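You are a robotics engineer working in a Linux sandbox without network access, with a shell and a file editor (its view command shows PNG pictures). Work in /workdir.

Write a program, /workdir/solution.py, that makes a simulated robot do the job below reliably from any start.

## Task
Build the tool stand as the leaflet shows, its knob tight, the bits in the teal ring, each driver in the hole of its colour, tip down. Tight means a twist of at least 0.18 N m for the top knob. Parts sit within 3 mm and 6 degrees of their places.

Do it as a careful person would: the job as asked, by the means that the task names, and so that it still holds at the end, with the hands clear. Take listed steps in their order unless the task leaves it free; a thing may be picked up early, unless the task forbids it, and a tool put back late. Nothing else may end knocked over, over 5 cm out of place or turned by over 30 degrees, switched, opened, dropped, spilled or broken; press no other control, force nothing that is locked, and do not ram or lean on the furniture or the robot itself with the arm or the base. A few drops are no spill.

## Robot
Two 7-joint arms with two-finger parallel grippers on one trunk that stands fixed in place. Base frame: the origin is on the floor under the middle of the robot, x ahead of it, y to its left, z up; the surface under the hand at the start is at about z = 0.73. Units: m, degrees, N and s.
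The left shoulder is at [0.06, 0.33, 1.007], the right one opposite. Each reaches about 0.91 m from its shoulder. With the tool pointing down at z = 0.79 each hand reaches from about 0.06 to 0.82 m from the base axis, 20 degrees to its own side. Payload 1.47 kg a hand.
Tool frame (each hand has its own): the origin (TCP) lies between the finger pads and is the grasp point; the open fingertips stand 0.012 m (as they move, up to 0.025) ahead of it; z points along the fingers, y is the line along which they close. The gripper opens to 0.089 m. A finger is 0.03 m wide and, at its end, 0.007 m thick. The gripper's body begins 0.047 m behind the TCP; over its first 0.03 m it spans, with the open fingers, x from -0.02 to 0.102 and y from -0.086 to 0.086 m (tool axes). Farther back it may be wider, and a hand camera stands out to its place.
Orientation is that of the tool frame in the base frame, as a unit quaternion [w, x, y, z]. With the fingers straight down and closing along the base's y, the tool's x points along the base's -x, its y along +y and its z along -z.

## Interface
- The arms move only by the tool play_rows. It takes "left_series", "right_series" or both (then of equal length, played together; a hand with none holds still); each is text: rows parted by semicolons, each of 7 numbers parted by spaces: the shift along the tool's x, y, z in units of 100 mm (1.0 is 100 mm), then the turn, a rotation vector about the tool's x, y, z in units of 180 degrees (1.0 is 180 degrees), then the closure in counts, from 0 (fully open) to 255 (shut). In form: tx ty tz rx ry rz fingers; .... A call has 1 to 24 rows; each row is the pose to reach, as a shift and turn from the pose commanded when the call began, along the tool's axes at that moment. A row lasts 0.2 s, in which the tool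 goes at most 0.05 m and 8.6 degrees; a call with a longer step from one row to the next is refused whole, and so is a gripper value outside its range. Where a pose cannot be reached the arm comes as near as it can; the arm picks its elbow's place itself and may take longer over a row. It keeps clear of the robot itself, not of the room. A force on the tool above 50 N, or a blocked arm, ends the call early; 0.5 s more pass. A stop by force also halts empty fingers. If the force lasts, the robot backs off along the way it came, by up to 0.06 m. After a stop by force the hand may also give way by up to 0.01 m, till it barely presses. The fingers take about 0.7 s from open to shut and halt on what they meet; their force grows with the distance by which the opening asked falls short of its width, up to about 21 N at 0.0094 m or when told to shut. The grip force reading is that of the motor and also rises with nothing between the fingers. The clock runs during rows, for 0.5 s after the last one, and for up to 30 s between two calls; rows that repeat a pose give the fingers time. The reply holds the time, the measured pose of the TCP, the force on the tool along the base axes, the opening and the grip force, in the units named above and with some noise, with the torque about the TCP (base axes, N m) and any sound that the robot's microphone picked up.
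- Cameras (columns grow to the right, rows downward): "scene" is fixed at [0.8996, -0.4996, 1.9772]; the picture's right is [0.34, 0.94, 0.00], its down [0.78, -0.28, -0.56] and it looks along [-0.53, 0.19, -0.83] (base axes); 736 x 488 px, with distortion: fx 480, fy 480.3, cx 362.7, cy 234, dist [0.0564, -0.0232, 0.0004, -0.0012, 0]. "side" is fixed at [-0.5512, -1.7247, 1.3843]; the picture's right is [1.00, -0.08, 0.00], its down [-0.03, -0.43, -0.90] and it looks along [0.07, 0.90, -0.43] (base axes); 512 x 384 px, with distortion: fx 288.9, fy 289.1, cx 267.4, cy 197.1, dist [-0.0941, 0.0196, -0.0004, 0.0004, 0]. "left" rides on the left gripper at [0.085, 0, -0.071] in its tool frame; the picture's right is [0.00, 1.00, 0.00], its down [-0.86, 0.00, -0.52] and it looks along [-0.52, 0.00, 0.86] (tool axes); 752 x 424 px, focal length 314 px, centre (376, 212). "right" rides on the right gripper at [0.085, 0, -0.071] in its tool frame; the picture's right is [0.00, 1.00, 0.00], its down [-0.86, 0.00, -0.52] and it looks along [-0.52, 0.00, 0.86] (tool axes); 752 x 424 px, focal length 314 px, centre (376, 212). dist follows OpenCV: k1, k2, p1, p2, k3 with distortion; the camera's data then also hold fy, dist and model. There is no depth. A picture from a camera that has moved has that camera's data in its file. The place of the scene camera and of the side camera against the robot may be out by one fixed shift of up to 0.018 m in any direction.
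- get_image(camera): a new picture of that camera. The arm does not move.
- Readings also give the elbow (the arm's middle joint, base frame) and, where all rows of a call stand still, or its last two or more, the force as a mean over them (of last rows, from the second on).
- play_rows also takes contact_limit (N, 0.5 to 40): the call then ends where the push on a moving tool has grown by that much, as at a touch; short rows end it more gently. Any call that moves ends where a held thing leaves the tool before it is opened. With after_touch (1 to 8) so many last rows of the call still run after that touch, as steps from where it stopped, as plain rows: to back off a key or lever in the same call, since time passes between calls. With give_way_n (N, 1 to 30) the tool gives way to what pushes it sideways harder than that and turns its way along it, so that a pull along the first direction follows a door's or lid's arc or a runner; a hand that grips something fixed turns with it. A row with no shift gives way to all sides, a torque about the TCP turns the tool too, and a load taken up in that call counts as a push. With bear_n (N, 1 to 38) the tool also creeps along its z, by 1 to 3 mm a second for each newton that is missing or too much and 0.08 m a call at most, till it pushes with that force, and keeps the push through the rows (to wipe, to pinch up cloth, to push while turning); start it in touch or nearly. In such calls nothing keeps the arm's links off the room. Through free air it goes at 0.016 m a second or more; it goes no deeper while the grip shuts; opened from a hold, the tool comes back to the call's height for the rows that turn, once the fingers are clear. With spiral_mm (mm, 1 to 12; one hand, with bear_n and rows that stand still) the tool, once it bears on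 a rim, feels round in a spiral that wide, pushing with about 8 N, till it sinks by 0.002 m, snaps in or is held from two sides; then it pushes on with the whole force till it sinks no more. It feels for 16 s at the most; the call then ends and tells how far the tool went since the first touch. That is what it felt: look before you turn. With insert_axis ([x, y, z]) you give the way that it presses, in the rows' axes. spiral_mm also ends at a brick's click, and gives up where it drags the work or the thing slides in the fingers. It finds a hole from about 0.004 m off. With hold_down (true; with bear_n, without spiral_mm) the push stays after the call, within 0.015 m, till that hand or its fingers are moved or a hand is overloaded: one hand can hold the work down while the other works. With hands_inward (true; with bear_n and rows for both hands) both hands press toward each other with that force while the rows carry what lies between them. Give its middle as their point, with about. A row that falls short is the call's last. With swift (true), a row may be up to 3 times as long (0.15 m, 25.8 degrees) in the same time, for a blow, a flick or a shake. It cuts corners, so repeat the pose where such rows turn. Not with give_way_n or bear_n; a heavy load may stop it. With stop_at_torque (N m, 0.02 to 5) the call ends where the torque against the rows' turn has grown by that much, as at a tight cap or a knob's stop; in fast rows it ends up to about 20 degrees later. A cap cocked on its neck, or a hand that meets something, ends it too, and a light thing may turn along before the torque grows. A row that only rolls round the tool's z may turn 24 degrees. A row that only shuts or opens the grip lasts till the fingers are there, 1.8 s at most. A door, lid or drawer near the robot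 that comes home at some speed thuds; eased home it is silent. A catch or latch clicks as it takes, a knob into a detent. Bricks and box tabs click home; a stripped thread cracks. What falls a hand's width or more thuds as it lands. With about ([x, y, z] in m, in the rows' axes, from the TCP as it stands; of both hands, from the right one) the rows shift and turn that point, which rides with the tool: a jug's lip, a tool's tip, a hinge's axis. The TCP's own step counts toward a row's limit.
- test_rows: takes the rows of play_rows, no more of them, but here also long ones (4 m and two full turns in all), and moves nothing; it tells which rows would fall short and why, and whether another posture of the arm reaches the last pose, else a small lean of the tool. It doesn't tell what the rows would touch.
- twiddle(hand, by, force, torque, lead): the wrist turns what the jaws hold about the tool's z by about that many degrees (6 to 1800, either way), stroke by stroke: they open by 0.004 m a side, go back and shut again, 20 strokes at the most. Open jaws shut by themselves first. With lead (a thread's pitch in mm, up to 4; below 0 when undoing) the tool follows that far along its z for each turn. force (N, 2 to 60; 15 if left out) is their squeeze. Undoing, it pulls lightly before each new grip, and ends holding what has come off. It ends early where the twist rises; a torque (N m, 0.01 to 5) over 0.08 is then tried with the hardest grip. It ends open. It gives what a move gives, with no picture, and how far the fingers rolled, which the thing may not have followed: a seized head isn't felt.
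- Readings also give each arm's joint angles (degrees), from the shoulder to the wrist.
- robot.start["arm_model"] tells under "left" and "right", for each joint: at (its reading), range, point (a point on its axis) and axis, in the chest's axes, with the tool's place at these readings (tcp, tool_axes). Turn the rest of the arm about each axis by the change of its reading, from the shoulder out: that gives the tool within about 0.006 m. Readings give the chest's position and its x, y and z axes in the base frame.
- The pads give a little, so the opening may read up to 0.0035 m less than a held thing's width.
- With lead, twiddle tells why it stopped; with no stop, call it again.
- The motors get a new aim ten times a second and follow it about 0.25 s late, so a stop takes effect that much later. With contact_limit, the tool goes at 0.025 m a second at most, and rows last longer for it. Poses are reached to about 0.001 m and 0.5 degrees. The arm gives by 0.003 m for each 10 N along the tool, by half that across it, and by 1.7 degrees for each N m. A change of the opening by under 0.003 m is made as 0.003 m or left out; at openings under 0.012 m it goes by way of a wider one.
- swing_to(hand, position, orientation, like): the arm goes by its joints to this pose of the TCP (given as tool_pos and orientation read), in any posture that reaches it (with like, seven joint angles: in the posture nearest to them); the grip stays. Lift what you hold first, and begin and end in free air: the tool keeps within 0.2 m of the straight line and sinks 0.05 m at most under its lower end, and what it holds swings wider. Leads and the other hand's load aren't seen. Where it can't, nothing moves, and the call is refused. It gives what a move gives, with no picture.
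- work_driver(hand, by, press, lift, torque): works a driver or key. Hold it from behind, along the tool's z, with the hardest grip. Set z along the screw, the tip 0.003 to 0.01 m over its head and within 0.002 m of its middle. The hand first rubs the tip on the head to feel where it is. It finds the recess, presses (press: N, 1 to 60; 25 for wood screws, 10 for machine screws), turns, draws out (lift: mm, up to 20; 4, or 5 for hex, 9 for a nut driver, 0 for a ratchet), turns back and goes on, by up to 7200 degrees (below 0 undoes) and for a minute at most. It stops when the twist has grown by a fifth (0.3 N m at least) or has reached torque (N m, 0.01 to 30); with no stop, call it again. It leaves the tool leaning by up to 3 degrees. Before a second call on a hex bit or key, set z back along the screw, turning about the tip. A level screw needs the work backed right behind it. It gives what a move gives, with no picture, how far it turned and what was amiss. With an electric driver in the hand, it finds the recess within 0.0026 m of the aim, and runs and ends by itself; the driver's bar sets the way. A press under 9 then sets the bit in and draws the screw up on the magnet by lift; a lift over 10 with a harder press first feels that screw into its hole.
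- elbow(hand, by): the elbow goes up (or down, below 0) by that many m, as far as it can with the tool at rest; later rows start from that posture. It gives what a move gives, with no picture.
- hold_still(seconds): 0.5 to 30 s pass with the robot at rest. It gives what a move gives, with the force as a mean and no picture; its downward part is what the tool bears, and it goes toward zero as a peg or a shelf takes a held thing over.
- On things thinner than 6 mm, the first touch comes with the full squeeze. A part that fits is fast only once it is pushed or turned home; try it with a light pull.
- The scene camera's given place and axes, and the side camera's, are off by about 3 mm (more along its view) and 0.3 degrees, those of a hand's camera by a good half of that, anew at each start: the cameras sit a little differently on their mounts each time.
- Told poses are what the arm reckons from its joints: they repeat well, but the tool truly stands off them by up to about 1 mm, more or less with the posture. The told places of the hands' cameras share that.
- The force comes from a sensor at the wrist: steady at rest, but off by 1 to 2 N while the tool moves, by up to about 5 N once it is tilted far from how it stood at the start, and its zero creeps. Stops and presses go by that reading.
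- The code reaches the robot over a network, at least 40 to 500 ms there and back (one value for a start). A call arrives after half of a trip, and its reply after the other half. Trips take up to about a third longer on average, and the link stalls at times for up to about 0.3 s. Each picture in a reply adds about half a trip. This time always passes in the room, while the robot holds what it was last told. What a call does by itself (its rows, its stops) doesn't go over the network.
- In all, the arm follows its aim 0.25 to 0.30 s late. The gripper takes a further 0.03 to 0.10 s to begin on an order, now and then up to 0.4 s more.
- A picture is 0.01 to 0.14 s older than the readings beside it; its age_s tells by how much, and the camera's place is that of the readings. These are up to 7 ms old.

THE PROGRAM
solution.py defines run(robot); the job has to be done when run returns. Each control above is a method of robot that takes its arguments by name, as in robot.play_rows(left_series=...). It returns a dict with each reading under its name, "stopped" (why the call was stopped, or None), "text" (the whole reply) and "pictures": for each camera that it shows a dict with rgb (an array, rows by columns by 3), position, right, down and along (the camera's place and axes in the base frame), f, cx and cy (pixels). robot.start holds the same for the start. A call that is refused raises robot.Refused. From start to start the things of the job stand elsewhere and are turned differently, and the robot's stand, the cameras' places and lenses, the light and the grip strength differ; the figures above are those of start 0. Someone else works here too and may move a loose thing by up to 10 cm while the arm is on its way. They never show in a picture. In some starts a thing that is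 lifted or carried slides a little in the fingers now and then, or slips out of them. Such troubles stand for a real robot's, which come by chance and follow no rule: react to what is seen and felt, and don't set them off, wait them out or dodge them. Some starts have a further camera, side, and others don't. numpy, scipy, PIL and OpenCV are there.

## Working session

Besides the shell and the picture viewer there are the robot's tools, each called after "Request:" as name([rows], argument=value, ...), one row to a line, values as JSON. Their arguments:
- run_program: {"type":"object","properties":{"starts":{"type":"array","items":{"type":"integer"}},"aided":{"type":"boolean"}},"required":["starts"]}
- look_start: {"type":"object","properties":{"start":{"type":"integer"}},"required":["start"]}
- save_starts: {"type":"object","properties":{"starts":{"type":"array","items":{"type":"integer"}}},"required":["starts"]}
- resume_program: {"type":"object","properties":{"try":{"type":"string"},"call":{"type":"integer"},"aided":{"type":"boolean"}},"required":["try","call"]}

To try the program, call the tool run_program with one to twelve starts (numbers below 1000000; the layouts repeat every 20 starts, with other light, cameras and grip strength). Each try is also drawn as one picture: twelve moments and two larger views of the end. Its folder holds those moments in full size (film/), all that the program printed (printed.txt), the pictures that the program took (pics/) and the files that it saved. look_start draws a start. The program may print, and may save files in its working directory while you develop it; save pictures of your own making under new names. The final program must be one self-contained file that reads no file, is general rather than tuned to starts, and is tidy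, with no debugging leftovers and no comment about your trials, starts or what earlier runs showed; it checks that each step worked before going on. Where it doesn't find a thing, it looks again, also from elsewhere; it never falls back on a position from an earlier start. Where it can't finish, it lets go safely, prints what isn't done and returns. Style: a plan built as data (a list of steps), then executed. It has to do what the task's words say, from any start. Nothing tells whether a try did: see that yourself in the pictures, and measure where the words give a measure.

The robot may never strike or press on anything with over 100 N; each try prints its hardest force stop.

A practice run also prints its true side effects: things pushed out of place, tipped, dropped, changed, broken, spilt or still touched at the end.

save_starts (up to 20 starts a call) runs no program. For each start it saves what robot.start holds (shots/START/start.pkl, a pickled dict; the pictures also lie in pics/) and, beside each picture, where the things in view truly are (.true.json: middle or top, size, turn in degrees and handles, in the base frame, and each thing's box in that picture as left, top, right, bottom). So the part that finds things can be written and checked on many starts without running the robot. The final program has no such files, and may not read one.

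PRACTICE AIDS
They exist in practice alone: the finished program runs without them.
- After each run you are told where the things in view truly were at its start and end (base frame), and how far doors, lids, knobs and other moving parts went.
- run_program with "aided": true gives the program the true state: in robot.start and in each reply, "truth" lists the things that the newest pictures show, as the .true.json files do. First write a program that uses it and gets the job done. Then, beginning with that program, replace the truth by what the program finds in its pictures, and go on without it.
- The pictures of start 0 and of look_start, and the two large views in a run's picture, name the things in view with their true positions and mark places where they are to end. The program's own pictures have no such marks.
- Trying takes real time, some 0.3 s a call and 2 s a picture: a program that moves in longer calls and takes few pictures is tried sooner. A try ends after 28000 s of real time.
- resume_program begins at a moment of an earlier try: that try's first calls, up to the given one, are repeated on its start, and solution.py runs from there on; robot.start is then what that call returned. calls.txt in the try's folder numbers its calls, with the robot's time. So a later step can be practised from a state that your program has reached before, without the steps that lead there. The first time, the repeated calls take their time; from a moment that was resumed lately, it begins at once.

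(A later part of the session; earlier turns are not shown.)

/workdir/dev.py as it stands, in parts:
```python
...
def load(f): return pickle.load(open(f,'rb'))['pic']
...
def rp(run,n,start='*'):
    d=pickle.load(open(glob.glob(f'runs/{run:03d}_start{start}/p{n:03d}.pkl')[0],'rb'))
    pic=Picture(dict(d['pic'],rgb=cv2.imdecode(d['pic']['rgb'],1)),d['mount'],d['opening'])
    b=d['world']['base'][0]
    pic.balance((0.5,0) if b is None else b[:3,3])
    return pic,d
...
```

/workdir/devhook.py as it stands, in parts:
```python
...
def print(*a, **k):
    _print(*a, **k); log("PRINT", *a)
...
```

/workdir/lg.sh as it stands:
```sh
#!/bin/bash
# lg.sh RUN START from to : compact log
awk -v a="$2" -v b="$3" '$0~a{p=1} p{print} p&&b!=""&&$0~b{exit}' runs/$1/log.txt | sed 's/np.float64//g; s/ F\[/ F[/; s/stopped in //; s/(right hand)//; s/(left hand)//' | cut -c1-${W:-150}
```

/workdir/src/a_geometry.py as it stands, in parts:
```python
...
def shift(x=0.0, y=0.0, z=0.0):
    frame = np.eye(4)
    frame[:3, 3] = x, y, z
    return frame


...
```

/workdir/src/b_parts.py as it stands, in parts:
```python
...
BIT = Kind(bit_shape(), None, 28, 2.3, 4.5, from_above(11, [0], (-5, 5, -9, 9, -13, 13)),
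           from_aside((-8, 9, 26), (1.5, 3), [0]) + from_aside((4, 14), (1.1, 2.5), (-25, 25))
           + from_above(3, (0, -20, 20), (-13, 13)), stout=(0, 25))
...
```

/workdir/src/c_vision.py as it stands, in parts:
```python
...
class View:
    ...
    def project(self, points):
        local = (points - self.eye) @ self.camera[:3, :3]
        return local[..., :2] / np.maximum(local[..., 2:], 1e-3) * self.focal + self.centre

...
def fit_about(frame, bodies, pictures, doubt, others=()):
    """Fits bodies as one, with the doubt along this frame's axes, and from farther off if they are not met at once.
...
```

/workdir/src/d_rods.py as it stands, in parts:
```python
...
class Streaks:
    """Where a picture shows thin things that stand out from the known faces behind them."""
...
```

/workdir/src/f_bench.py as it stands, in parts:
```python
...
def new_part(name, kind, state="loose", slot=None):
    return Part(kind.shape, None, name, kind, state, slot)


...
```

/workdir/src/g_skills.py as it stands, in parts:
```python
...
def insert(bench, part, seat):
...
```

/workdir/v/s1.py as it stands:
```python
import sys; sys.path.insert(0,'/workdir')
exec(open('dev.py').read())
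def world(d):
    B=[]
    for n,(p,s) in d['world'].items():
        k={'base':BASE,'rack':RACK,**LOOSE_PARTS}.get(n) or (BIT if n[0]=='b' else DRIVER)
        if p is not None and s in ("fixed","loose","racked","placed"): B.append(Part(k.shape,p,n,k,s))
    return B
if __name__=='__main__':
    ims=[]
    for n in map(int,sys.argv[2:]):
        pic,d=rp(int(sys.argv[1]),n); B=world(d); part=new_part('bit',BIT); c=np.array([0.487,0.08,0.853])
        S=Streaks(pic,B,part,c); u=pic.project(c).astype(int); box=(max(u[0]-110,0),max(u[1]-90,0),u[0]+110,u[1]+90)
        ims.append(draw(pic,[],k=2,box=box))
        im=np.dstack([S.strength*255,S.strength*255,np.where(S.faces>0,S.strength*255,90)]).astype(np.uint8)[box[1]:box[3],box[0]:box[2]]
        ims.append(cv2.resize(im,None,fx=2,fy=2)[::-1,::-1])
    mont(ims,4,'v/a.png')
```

View /workdir/v/a.png

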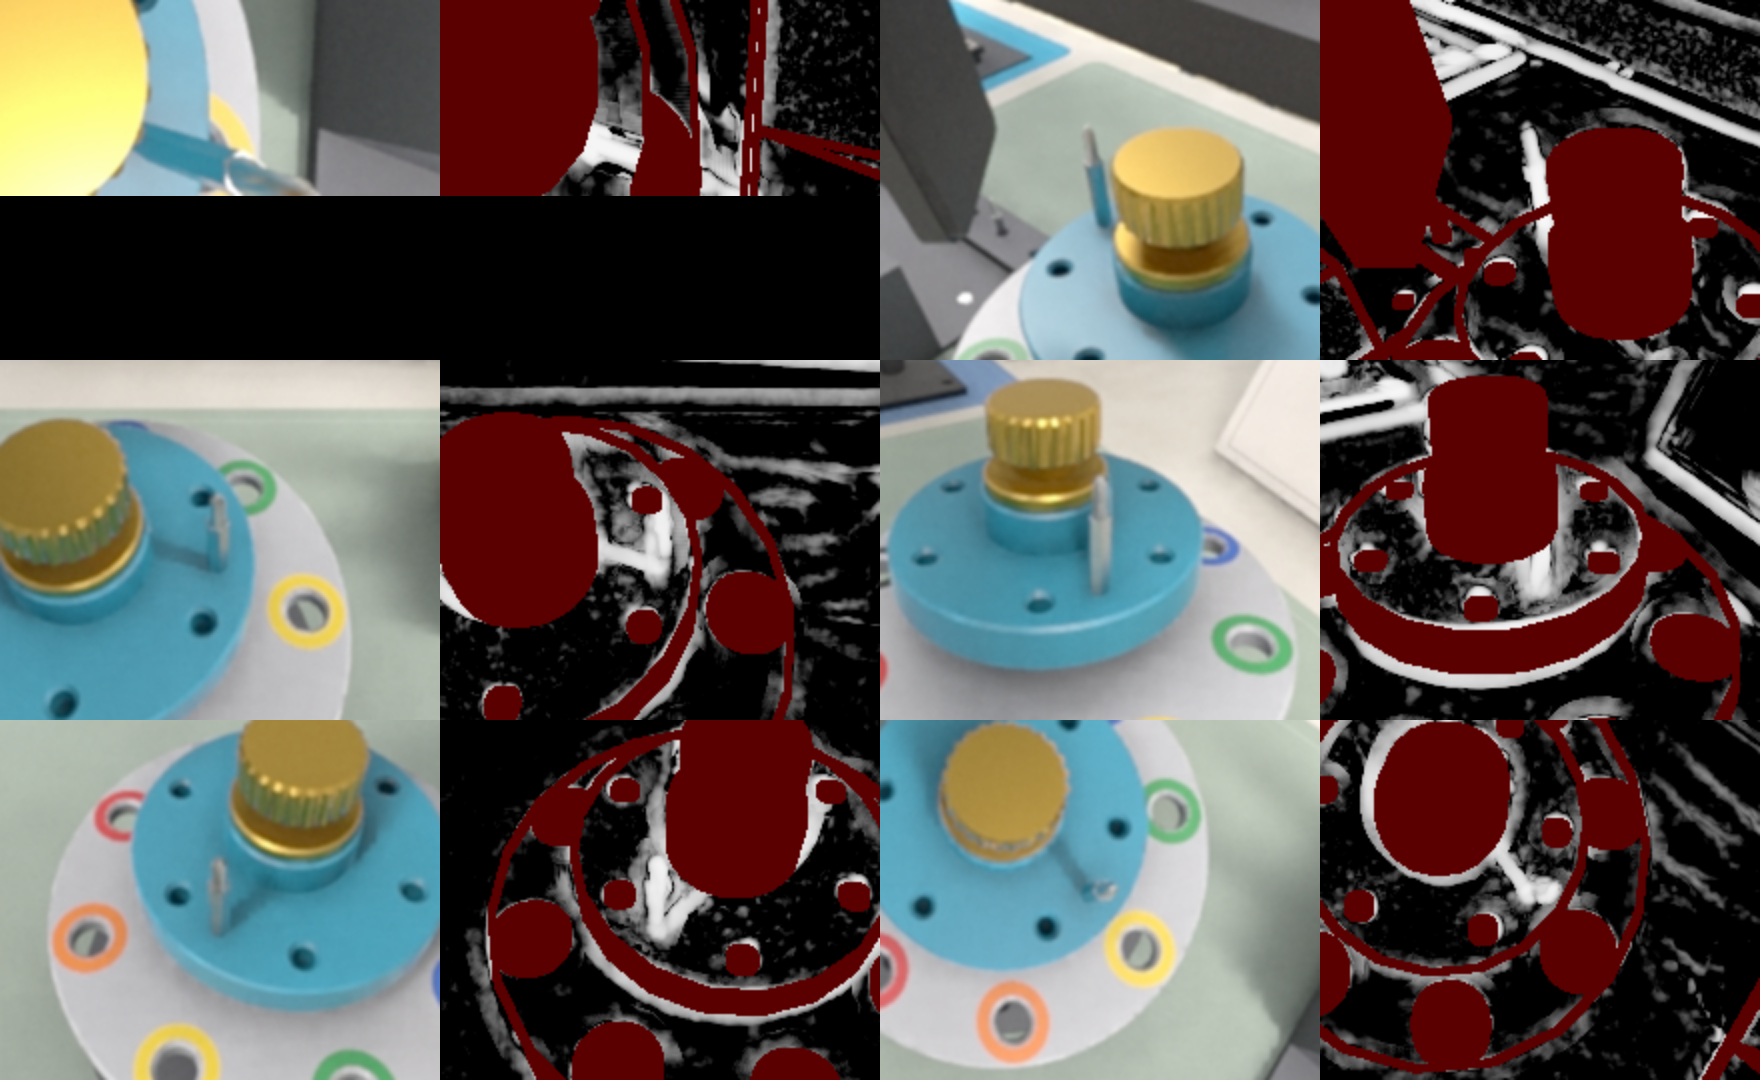

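```bash
cd /workdir && python3 - <<'E'
import pickle
d=pickle.load(open('runs/015_start1/p164.pkl','rb'))
for t in d['truth'][:3]+d['truth'][-3:]: print(t)
d=pickle.load(open('runs/015_start1/p135.pkl','rb'))
import numpy as np
np.set_printoptions(suppress=True,precision=2)
for n,(p,s) in d['world'].items():
    if s in('fixed','placed'): print(n,p[:3,3]*1000,np.degrees(np.arctan2(p[1,0],p[0,0])).round(1),p[:3,2])
E
W=190 ./lg.sh 015_start1 "bit 5 in" "" | grep -v "fit \[\|play" | head -70
```

```text
{'name': 'well disc', 'centre': [0.49, 0.11, 0.762], 'size': [0.128, 0.128, 0.028], 'yaw': -92.0, 'tilt': 0, 'foot_top_z': [0.748, 0.776]}
{'name': 'colour disc', 'centre': [0.49, 0.11, 0.817], 'size': [0.128, 0.128, 0.022], 'yaw': -91.0, 'tilt': 0, 'foot_top_z': [0.806, 0.828]}
{'name': 'bit ring', 'centre': [0.49, 0.11, 0.839], 'size': [0.078, 0.078, 0.022], 'yaw': -89.0, 'tilt': 0, 'foot_top_z': [0.828, 0.85]}
{'name': 'stand foot', 'centre': [0.49, 0.11, 0.794], 'size': [0.116, 0.116, 0.128], 'yaw': -90.0, 'tilt': 0, 'foot_top_z': [0.73, 0.858]}
{'name': 'stand leaflet', 'centre': [0.766, 0.053, 0.863], 'size': [0.42, 0.193, 0.265], 'yaw': -95.0, 'tilt': 0, 'foot_top_z': [0.73, 0.995]}
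{'name': 'vibration motor', 'centre': [0.34, -0.36, 0.743], 'size': [0.007, 0.014, 0.006], 'yaw': -90.0, 'tilt': 0, 'foot_top_z': [0.74, 0.746]}
base [491.09 110.2  729.99] 0.4 [-0.  0.  1.]
rack [449.16 -94.38 729.34] 0.0 [ 0. -0.  1.]
well disc [490.65 110.52 748.41] -0.8 [-0.  0.  1.]
colour disc [490.87 110.32 805.55] -0.8 [-0.  0.  1.]
teal ring [491.16 110.26 827.89] -0.5 [-0.  0.  1.]
spacer tube [491.18 110.5  775.07] -0.7 [-0.  0.  1.]
knob [491.11 110.28 849.89] -0.5 [-0.  0.  1.]
== put bit 5 in the teal ring
   state s197
option 4.1 True left 40 Grip(height=(11.0), tilt=0, offset=13, depth=0, cost=2.0864197530864197)
   #203 pic left 
gripped 0.004 [-0.1 -0.4  0.4]
   #207 pic left TRUE-held(tool) [ 0.8 -0.1 -1.1] tilt 1 mine 0 dyaw -41
DROP bit 5 [ 23.37 -16.85 142.7 ]
PRINT put bit 5 in the teal ring: dropped on purpose
   #213 t585 swin1 l [0.3002, 0.4201, 1.04] o0.0 F[-0.4, -0.3, 0.2] J[-10, -45, -7, 142, -5, 83, -140] 
   #216 pic left  TRUE [0.314, -0.162, 0.732] tilt 90 TRUE [0.496, 0.062, 0.814] tilt 90
   #220 pic left  TRUE [0.314, -0.162, 0.732] tilt 90 TRUE [0.496, 0.062, 0.814] tilt 90
   #224 pic left  TRUE [0.314, -0.162, 0.732] tilt 90 TRUE [0.496, 0.062, 0.814] tilt 90
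   #228 pic left  TRUE [0.314, -0.162, 0.732] tilt 90 TRUE [0.496, 0.062, 0.814] tilt 90
suspect 1.67 [494. 129. 864.] [0.25 0.27 0.93]
   #231 pic left  TRUE [0.314, -0.162, 0.732] tilt 90 TRUE [0.496, 0.062, 0.814] tilt 90
   #234 pic left  TRUE [0.314, -0.162, 0.732] tilt 90 TRUE [0.496, 0.062, 0.814] tilt 90
   #237 pic left  TRUE [0.314, -0.162, 0.732] tilt 90
closer 0.68 [497. 128. 848.] [-0.91  0.08  0.4 ]
   rod [492.5 127.9 851.5] [-0.88  0.01  0.48] 0.45 163 0
   rod [488.4 127.7 850.9] [ 0.88 -0.08 -0.47] 0.45 162 0
suspect 1.5 [493.  97. 861.] [ 0.25  0.97 -0.05]
   #241 pic left  TRUE [0.314, -0.162, 0.732] tilt 90 TRUE [0.496, 0.062, 0.814] tilt 90
   #244 pic left  TRUE [0.314, -0.162, 0.732] tilt 90 TRUE [0.496, 0.062, 0.814] tilt 90
   #247 pic left  TRUE [0.314, -0.162, 0.732] tilt 90 TRUE [0.496, 0.062, 0.814] tilt 90
closer 0.8 [505.  86. 868.] [ 0.57 -0.81 -0.14]
   rod [503.3  85.8 869.1] [ 0.55 -0.81 -0.2 ] 0.36 163 0
   rod [498.8  93.2 870. ] [-0.57  0.81  0.13] 0.35 149 0
suspect 1.15 [490.  88. 862.] [-0.16 -0.98  0.14]
   #250 pic left  TRUE [0.314, -0.162, 0.732] tilt 90 TRUE [0.496, 0.062, 0.814] tilt 90
   #253 pic left  TRUE [0.314, -0.162, 0.732] tilt 90 TRUE [0.496, 0.062, 0.814] tilt 90
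   #256 pic left  TRUE [0.314, -0.162, 0.732] tilt 90 TRUE [0.496, 0.062, 0.814] tilt 90
closer 1.06 [498.  66. 812.] [ 0.97 -0.26 -0.03]
   rod [497.3  63.6 811.1] [ 0.98 -0.21  0.08] 0.62 71 0
   rod [497.4  65.7 813.8] [ 0.96 -0.28 -0.  ] 0.4 167 0.08
   rod [495.6  63.7 811.4] [-0.98  0.2  -0.02] 0.61 69 0
   rod [495.6  65.  813.8] [-0.98  0.22 -0.  ] 0.47 162 0.08
PRINT put bit 5 in the teal ring: there is no room to grip the bit 5
   #260 pic left  TRUE [0.314, -0.162, 0.732] tilt 90 TRUE [0.496, 0.062, 0.814] tilt 90
   #263 pic left  TRUE [0.314, -0.162, 0.732] tilt 90 TRUE [0.496, 0.062, 0.814] tilt 90
   #267 pic left  TRUE [0.314, -0.162, 0.732] tilt 90 TRUE [0.496, 0.062, 0.814] tilt 90
   #270 pic left  TRUE [0.314, -0.162, 0.732] tilt 90 TRUE [0.496, 0.062, 0.814] tilt 90
suspect 1.21 [498.  59. 817.] [-0.97 -0.19  0.14]
   #273 pic left  TRUE [0.314, -0.162, 0.732] tilt 90 TRUE [0.496, 0.062, 0.814] tilt 90
   #276 pic left  TRUE [0.314, -0.162, 0.732] tilt 90 TRUE [0.496, 0.062, 0.814] tilt 90
   #280 pic left  TRUE [0.314, -0.162, 0.732] tilt 90 TRUE [0.496, 0.062, 0.814] tilt 90
closer 1.3 [503.  64. 813.] [-0.87  0.33  0.37]
   rod [496.5  65.7 814.8] [-0.86  0.37  0.34] 0.38 127 0
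   rod [495.6  66.3 814.2] [-0.93  0.36 -0.  ] 0.45 144 0.08
   rod [497.5  65.1 815.9] [ 0.86 -0.37 -0.35] 0.44 136 0
   rod [497.9  65.  814.2] [ 0.91 -0.42 -0.  ] 0.46 135 0.08
suspect 1.1 [506.  63. 814.] [ 0.95 -0.3   0.08]
   #284 pic left  TRUE [0.314, -0.162, 0.732] tilt 90 TRUE [0.496, 0.062, 0.814] tilt 90
   #287 pic left  TRUE [0.314, -0.162, 0.732] tilt 90 TRUE [0.496, 0.062, 0.814] tilt 90
   #290 pic left  TRUE [0.314, -0.162, 0.732] tilt 90 TRUE [0.496, 0.062, 0.814] tilt 90
closer 1.12 [505.  63. 813.] [ 0.83 -0.53  0.17]
   rod [504.8  62.2 812.9] [ 0.96 -0.28  0.08] 0.51 126 0
   rod [499.1  67.2 814.1] [ 0.86 -0.52 -0.  ] 0.38 150 0.08
   rod [495.7  66.6 810.9] [-0.93  0.37 -0.05] 0.56 70 0
   rod [496.9  68.3 814.2] [-0.86  0.51 -0.  ] 0.34 156 0.08
PRINT put bit 5 in the teal ring: there is no room to grip the bit 5
== put bit 4 in the teal ring
   state s291
option 5.3 True left 70 Grip(height=(11.0), tilt=0, offset=9, depth=0, cost=1.0)
   #295 pic left 
gripped 0.004 [-0.6 -0.6  0.3]
   #299 pic left TRUE-held(tool) [ 1.7  0.3 -1.3] tilt 0 mine 0 dyaw -70
DROP bit 4 [-29.44 -91.42  83.04]
PRINT put bit 4 in the teal ring: dropped on purpose
   #306 pic left  TRUE [0.314, -0.162, 0.732] tilt 90 TRUE [0.496, 0.062, 0.814] tilt 90 TRUE [0.462, 0.018, 0.732] tilt 90
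   #309 pic left  TRUE [0.314, -0.162, 0.732] tilt 90 TRUE [0.496, 0.062, 0.814] tilt 90 TRUE [0.462, 0.018, 0.732] tilt 90
```

```bash
cd /workdir && sed -i "s/c=np.array(\[0.487,0.08,0.853\])/c=np.array(eval(sys.argv[2]))/; s/sys.argv\[2:\]/sys.argv[3:]/" v/s1.py && python3 v/s1.py 15 0.496,0.062,0.814 250 253 256 273 276 280 && python3 - <<'E'
import pickle
d=pickle.load(open('/workdir/runs/015_start1/p306.pkl','rb'))
for t in d['truth']:
    if 'spare' in t['name']: print(t)
E
```

```text
{'name': 'spare bit', 'centre': [0.314, -0.162, 0.732], 'size': [0.004, 0.004, 0.028], 'yaw': -9.0, 'tilt': 90, 'foot_top_z': [0.729, 0.735]}
{'name': 'spare bit', 'centre': [0.496, 0.062, 0.814], 'size': [0.004, 0.004, 0.028], 'yaw': -98.0, 'tilt': 90, 'foot_top_z': [0.811, 0.817]}
{'name': 'spare bit', 'centre': [0.462, 0.018, 0.732], 'size': [0.004, 0.004, 0.028], 'yaw': -13.0, 'tilt': 90, 'foot_top_z': [0.729, 0.735]}
{'name': 'spare bit', 'centre': [0.448, -0.107, 0.748], 'size': [0.004, 0.004, 0.028], 'yaw': -90.0, 'tilt': 0, 'foot_top_z': [0.734, 0.762]}
{'name': 'spare bit', 'centre': [0.448, -0.132, 0.748], 'size': [0.004, 0.004, 0.028], 'yaw': -90.0, 'tilt': 0, 'foot_top_z': [0.734, 0.762]}
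```

View /workdir/v/a.png

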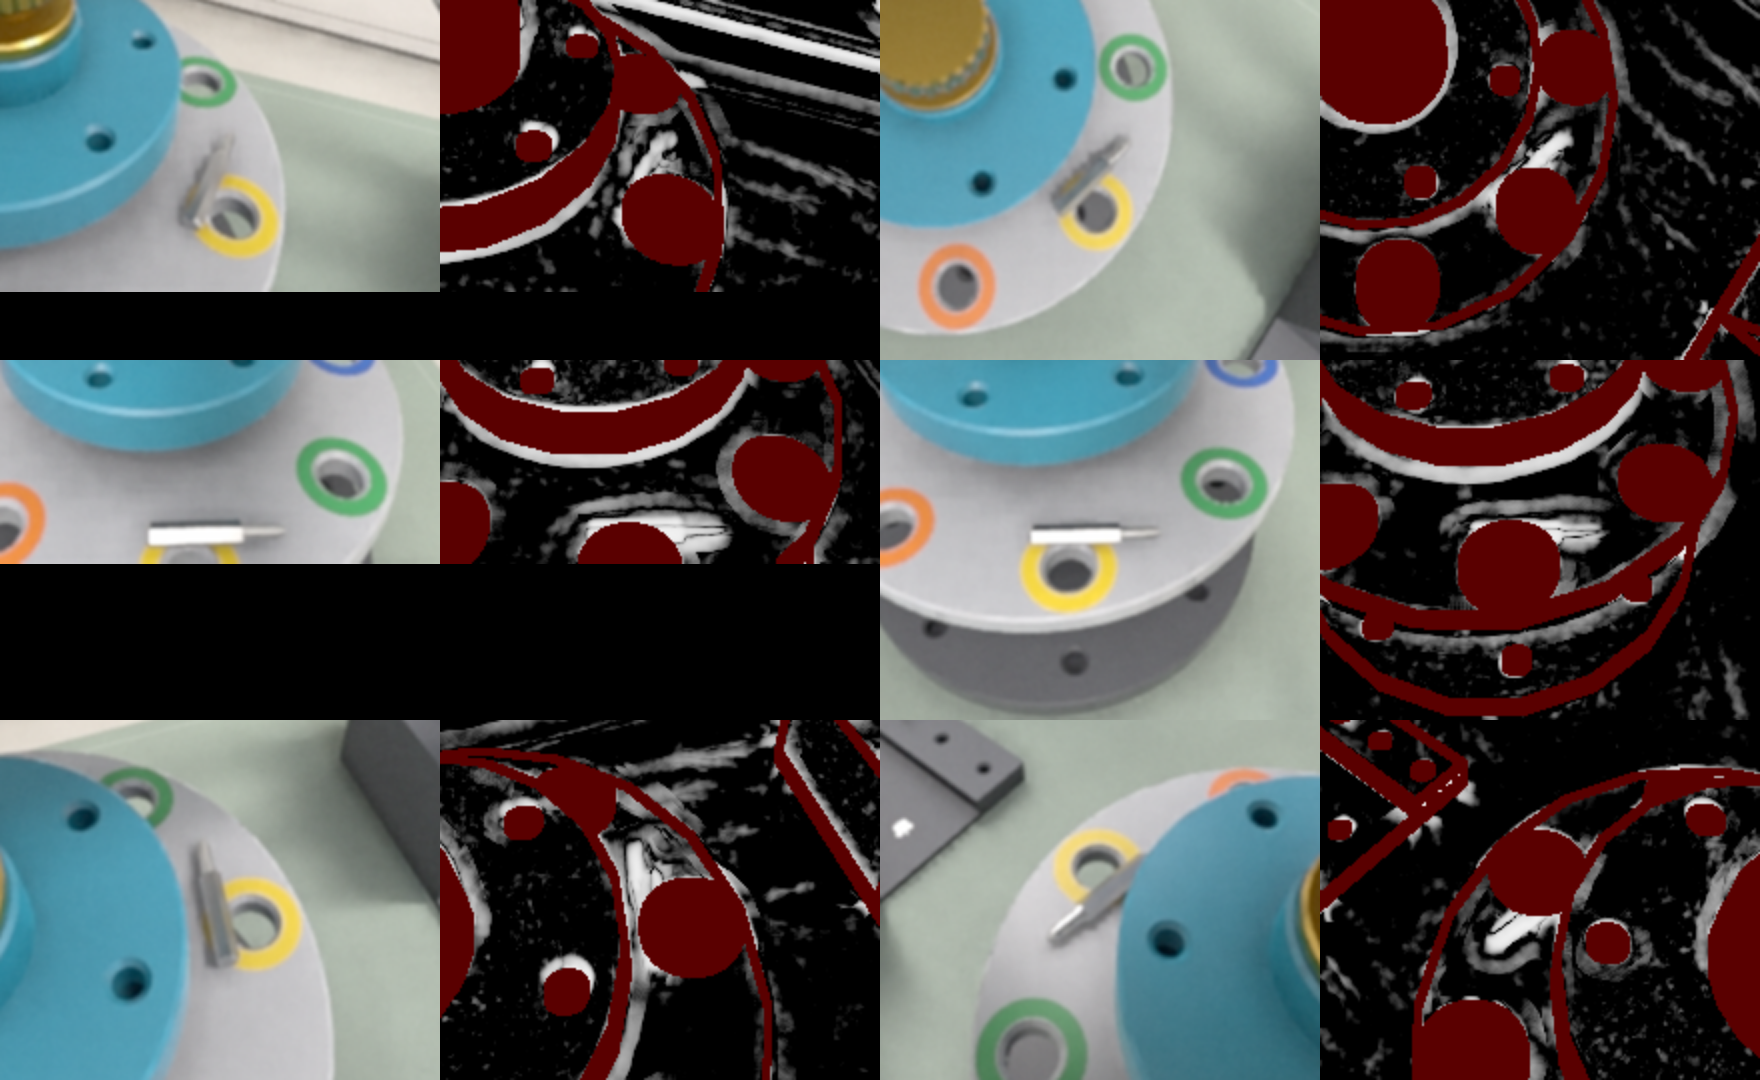

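```bash
cd /workdir && cat > v/s2.py <<'E'
import sys; sys.path.insert(0,'/workdir'); sys.path.insert(0,'/workdir/v')
from s1 import *
pic,d=rp(15,273); B=world(d); part=new_part('bit',BIT); c=np.array([0.496,0.062,0.814])
S=Streaks(pic,B,part,c); u=pic.project(c).astype(int); print(u, np.linalg.norm(pic.eye-c))
for r in range(u[1]+10,u[1]+62,2): print(r,pic.rgb[r,u[0]].round(),S.faces[r,u[0]],S.strength[r,u[0]].round(2))
st=[b for b in B if b.name in('base','teal ring','colour disc','knob','well disc')]
for b in st:
    f=fit_about(shift(*b.middle),[b],[pic],(2,2,2,.3,.3,1),[o for o in B if o is not b])
E
python3 v/s2.py
```

```text
[380 148] 0.13388988852253267
158 [136. 137. 140.] 137 0.3
160 [139. 138. 142.] 137 0.01
162 [142. 141. 145.] 137 0.39
164 [144. 143. 147.] 137 0.53
166 [143. 142. 145.] 137 0.55
168 [141. 141. 143.] 137 0.19
170 [139. 139. 142.] 137 0.0
172 [136. 135. 139.] 137 0.0
174 [131. 131. 133.] 137 0.0
176 [125. 125. 127.] 137 0.0
178 [120. 120. 123.] 137 0.0
180 [116. 116. 118.] 137 0.0
182 [111. 110. 112.] 137 0.58
184 [ 99.  97. 100.] 137 0.83
186 [88. 88. 91.] 137 0.87
188 [80. 84. 87.] 137 0.86
190 [ 67.  94. 105.] 0 0.0
192 [ 50. 109. 128.] 0 0.0
194 [ 42. 112. 133.] 0 0.0
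196 [ 41. 113. 134.] 0 0.0
198 [ 42. 114. 135.] 0 0.0
200 [ 43. 115. 136.] 0 0.0
202 [ 42. 114. 135.] 0 0.0
204 [ 46. 119. 142.] 0 0.0
206 [ 72. 151. 179.] 0 0.0
208 [ 67. 150. 179.] 0 0.0
  fit ['base'] [-0.2 -0.8 -0.1 -0.   0.  -0. ] 0.64 14
  fit ['well disc'] [-0.2 -0.2 -1.2  0.1  0.  -0.4] 0.73 106
  fit ['colour disc'] [-0.4 -0.3 -0.2  0.   0.1  0.4] 0.79 267
  fit ['teal ring'] [-0.6 -0.2 -0.3  0.1  0.   1.7] 0.79 214
  fit ['knob'] [-0.5 -0.2 -0.3 -0.1  0.  -0. ] 0.67 100
```

```bash
cd /workdir && for r in 011_start0 012_start0 012_start1 012_start2 012_start4; do echo $r; grep -n -i -B3 -m2 "left the\|leaves\|slipp\|lost" runs/$r/log.txt | grep -v "fit \[" | cut -c1-210; done
```

```text
011_start0
012_start0
199-   #125 t360 play3 r [0.5449, -0.1488, 0.7863] o0.0045 F[-0.1, 0.0, 0.2] J[2, 26, 19, 117, -13, 39, -81] 
200-   #126 pic right TRUE-held(tool) [0.7 0.8 0. ] tilt 0 mine 0 dyaw 70
201-hold bit 5 [ 0.81  0.11  0.18 -0.09  0.03  0.  ] 0.85 13
202:   #127 t363 play15 r [0.6091, -0.0289, 0.8946] o0.0 F[0.1, 0.0, 0.5] J[22, 34, 8, 82, -5, 64, -3] stopped in row 11 (right hand): the held thing left the tool heard: thud
203:PRINT put bit 5 in the teal ring: the right arm stopped on its way: stopped in row 11 (right hand): the held thing left the tool; the commanded pose is now the measured one
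012_start1
433-   #265 t649 play10 l [0.5636, -0.0762, 0.8589] o0.0201 F[-0.4, -0.1, 0.1] J[24, 43, 22, 76, -16, 65, -102] 
434-   #266 t650 play2 l [0.5636, -0.0762, 0.8588] o0.0115 F[-0.5, -0.1, 0.2] J[24, 43, 22, 76, -16, 65, -102] 
435-gripped 0.0115 [-0.5 -0.1  0.2]
436:   #267 t652 play6 l [0.5632, -0.076, 0.9015] o0.0 F[-0.7, -0.4, 0.2] J[24, 41, 23, 72, -15, 70, -103] stopped in row 5 (left hand): the held thing left the tool
437-   #268 pic left TRUE-held(tool) [ 2.3 -1.8 42.2] tilt 2 mine 0 dyaw -16
438:PRINT put the matching driver in hole 5: the driver 7 slipped out of the fingers
012_start2
245-   #154 t442 play3 r [0.495, -0.2491, 0.7868] o0.0039 F[0.5, 0.0, -0.1] J[-4, 13, 14, 135, -7, 32, -94] 
246-   #155 pic right TRUE-held(tool) [ 0.6 -0.4 -0.7] tilt 0 mine 0 dyaw 70
247-hold bit 3 [0.67 0.01 0.13 0.   0.04 0.  ] 1.0 5
248:   #156 t444 play23 r [0.5152, -0.1984, 0.8377] o0.0 F[0.1, 0.5, 0.1] J[6, 12, 11, 126, -4, 43, -44] stopped in row 8 (right hand): the held thing left the tool
249:PRINT put bit 3 in the teal ring: the right arm stopped on its way: stopped in row 8 (right hand): the held thing left the tool; the commanded pose is now the measured one
012_start4
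209-   #132 t393 play3 r [0.4965, -0.1991, 0.7878] o0.0043 F[0.0, 0.1, 0.1] J[2, 15, 15, 132, -7, 34, -88] 
210-   #133 pic right TRUE-held(tool) [ 1.2 -0.7  0.2] tilt 0 mine 0 dyaw 70
211-hold bit 5 [ 0.8   0.03  0.12 -0.03  0.12  0.  ] 1.0 13
212:   #134 t396 play15 r [0.5555, -0.0881, 0.8846] o0.0 F[0.2, -0.1, 0.0] J[18, 20, 9, 104, -4, 56, -11] stopped in row 11 (right hand): the held thing left the tool
213:PRINT put bit 5 in the teal ring: the right arm stopped on its way: stopped in row 11 (right hand): the held thing left the tool; the commanded pose is now the measured one
```

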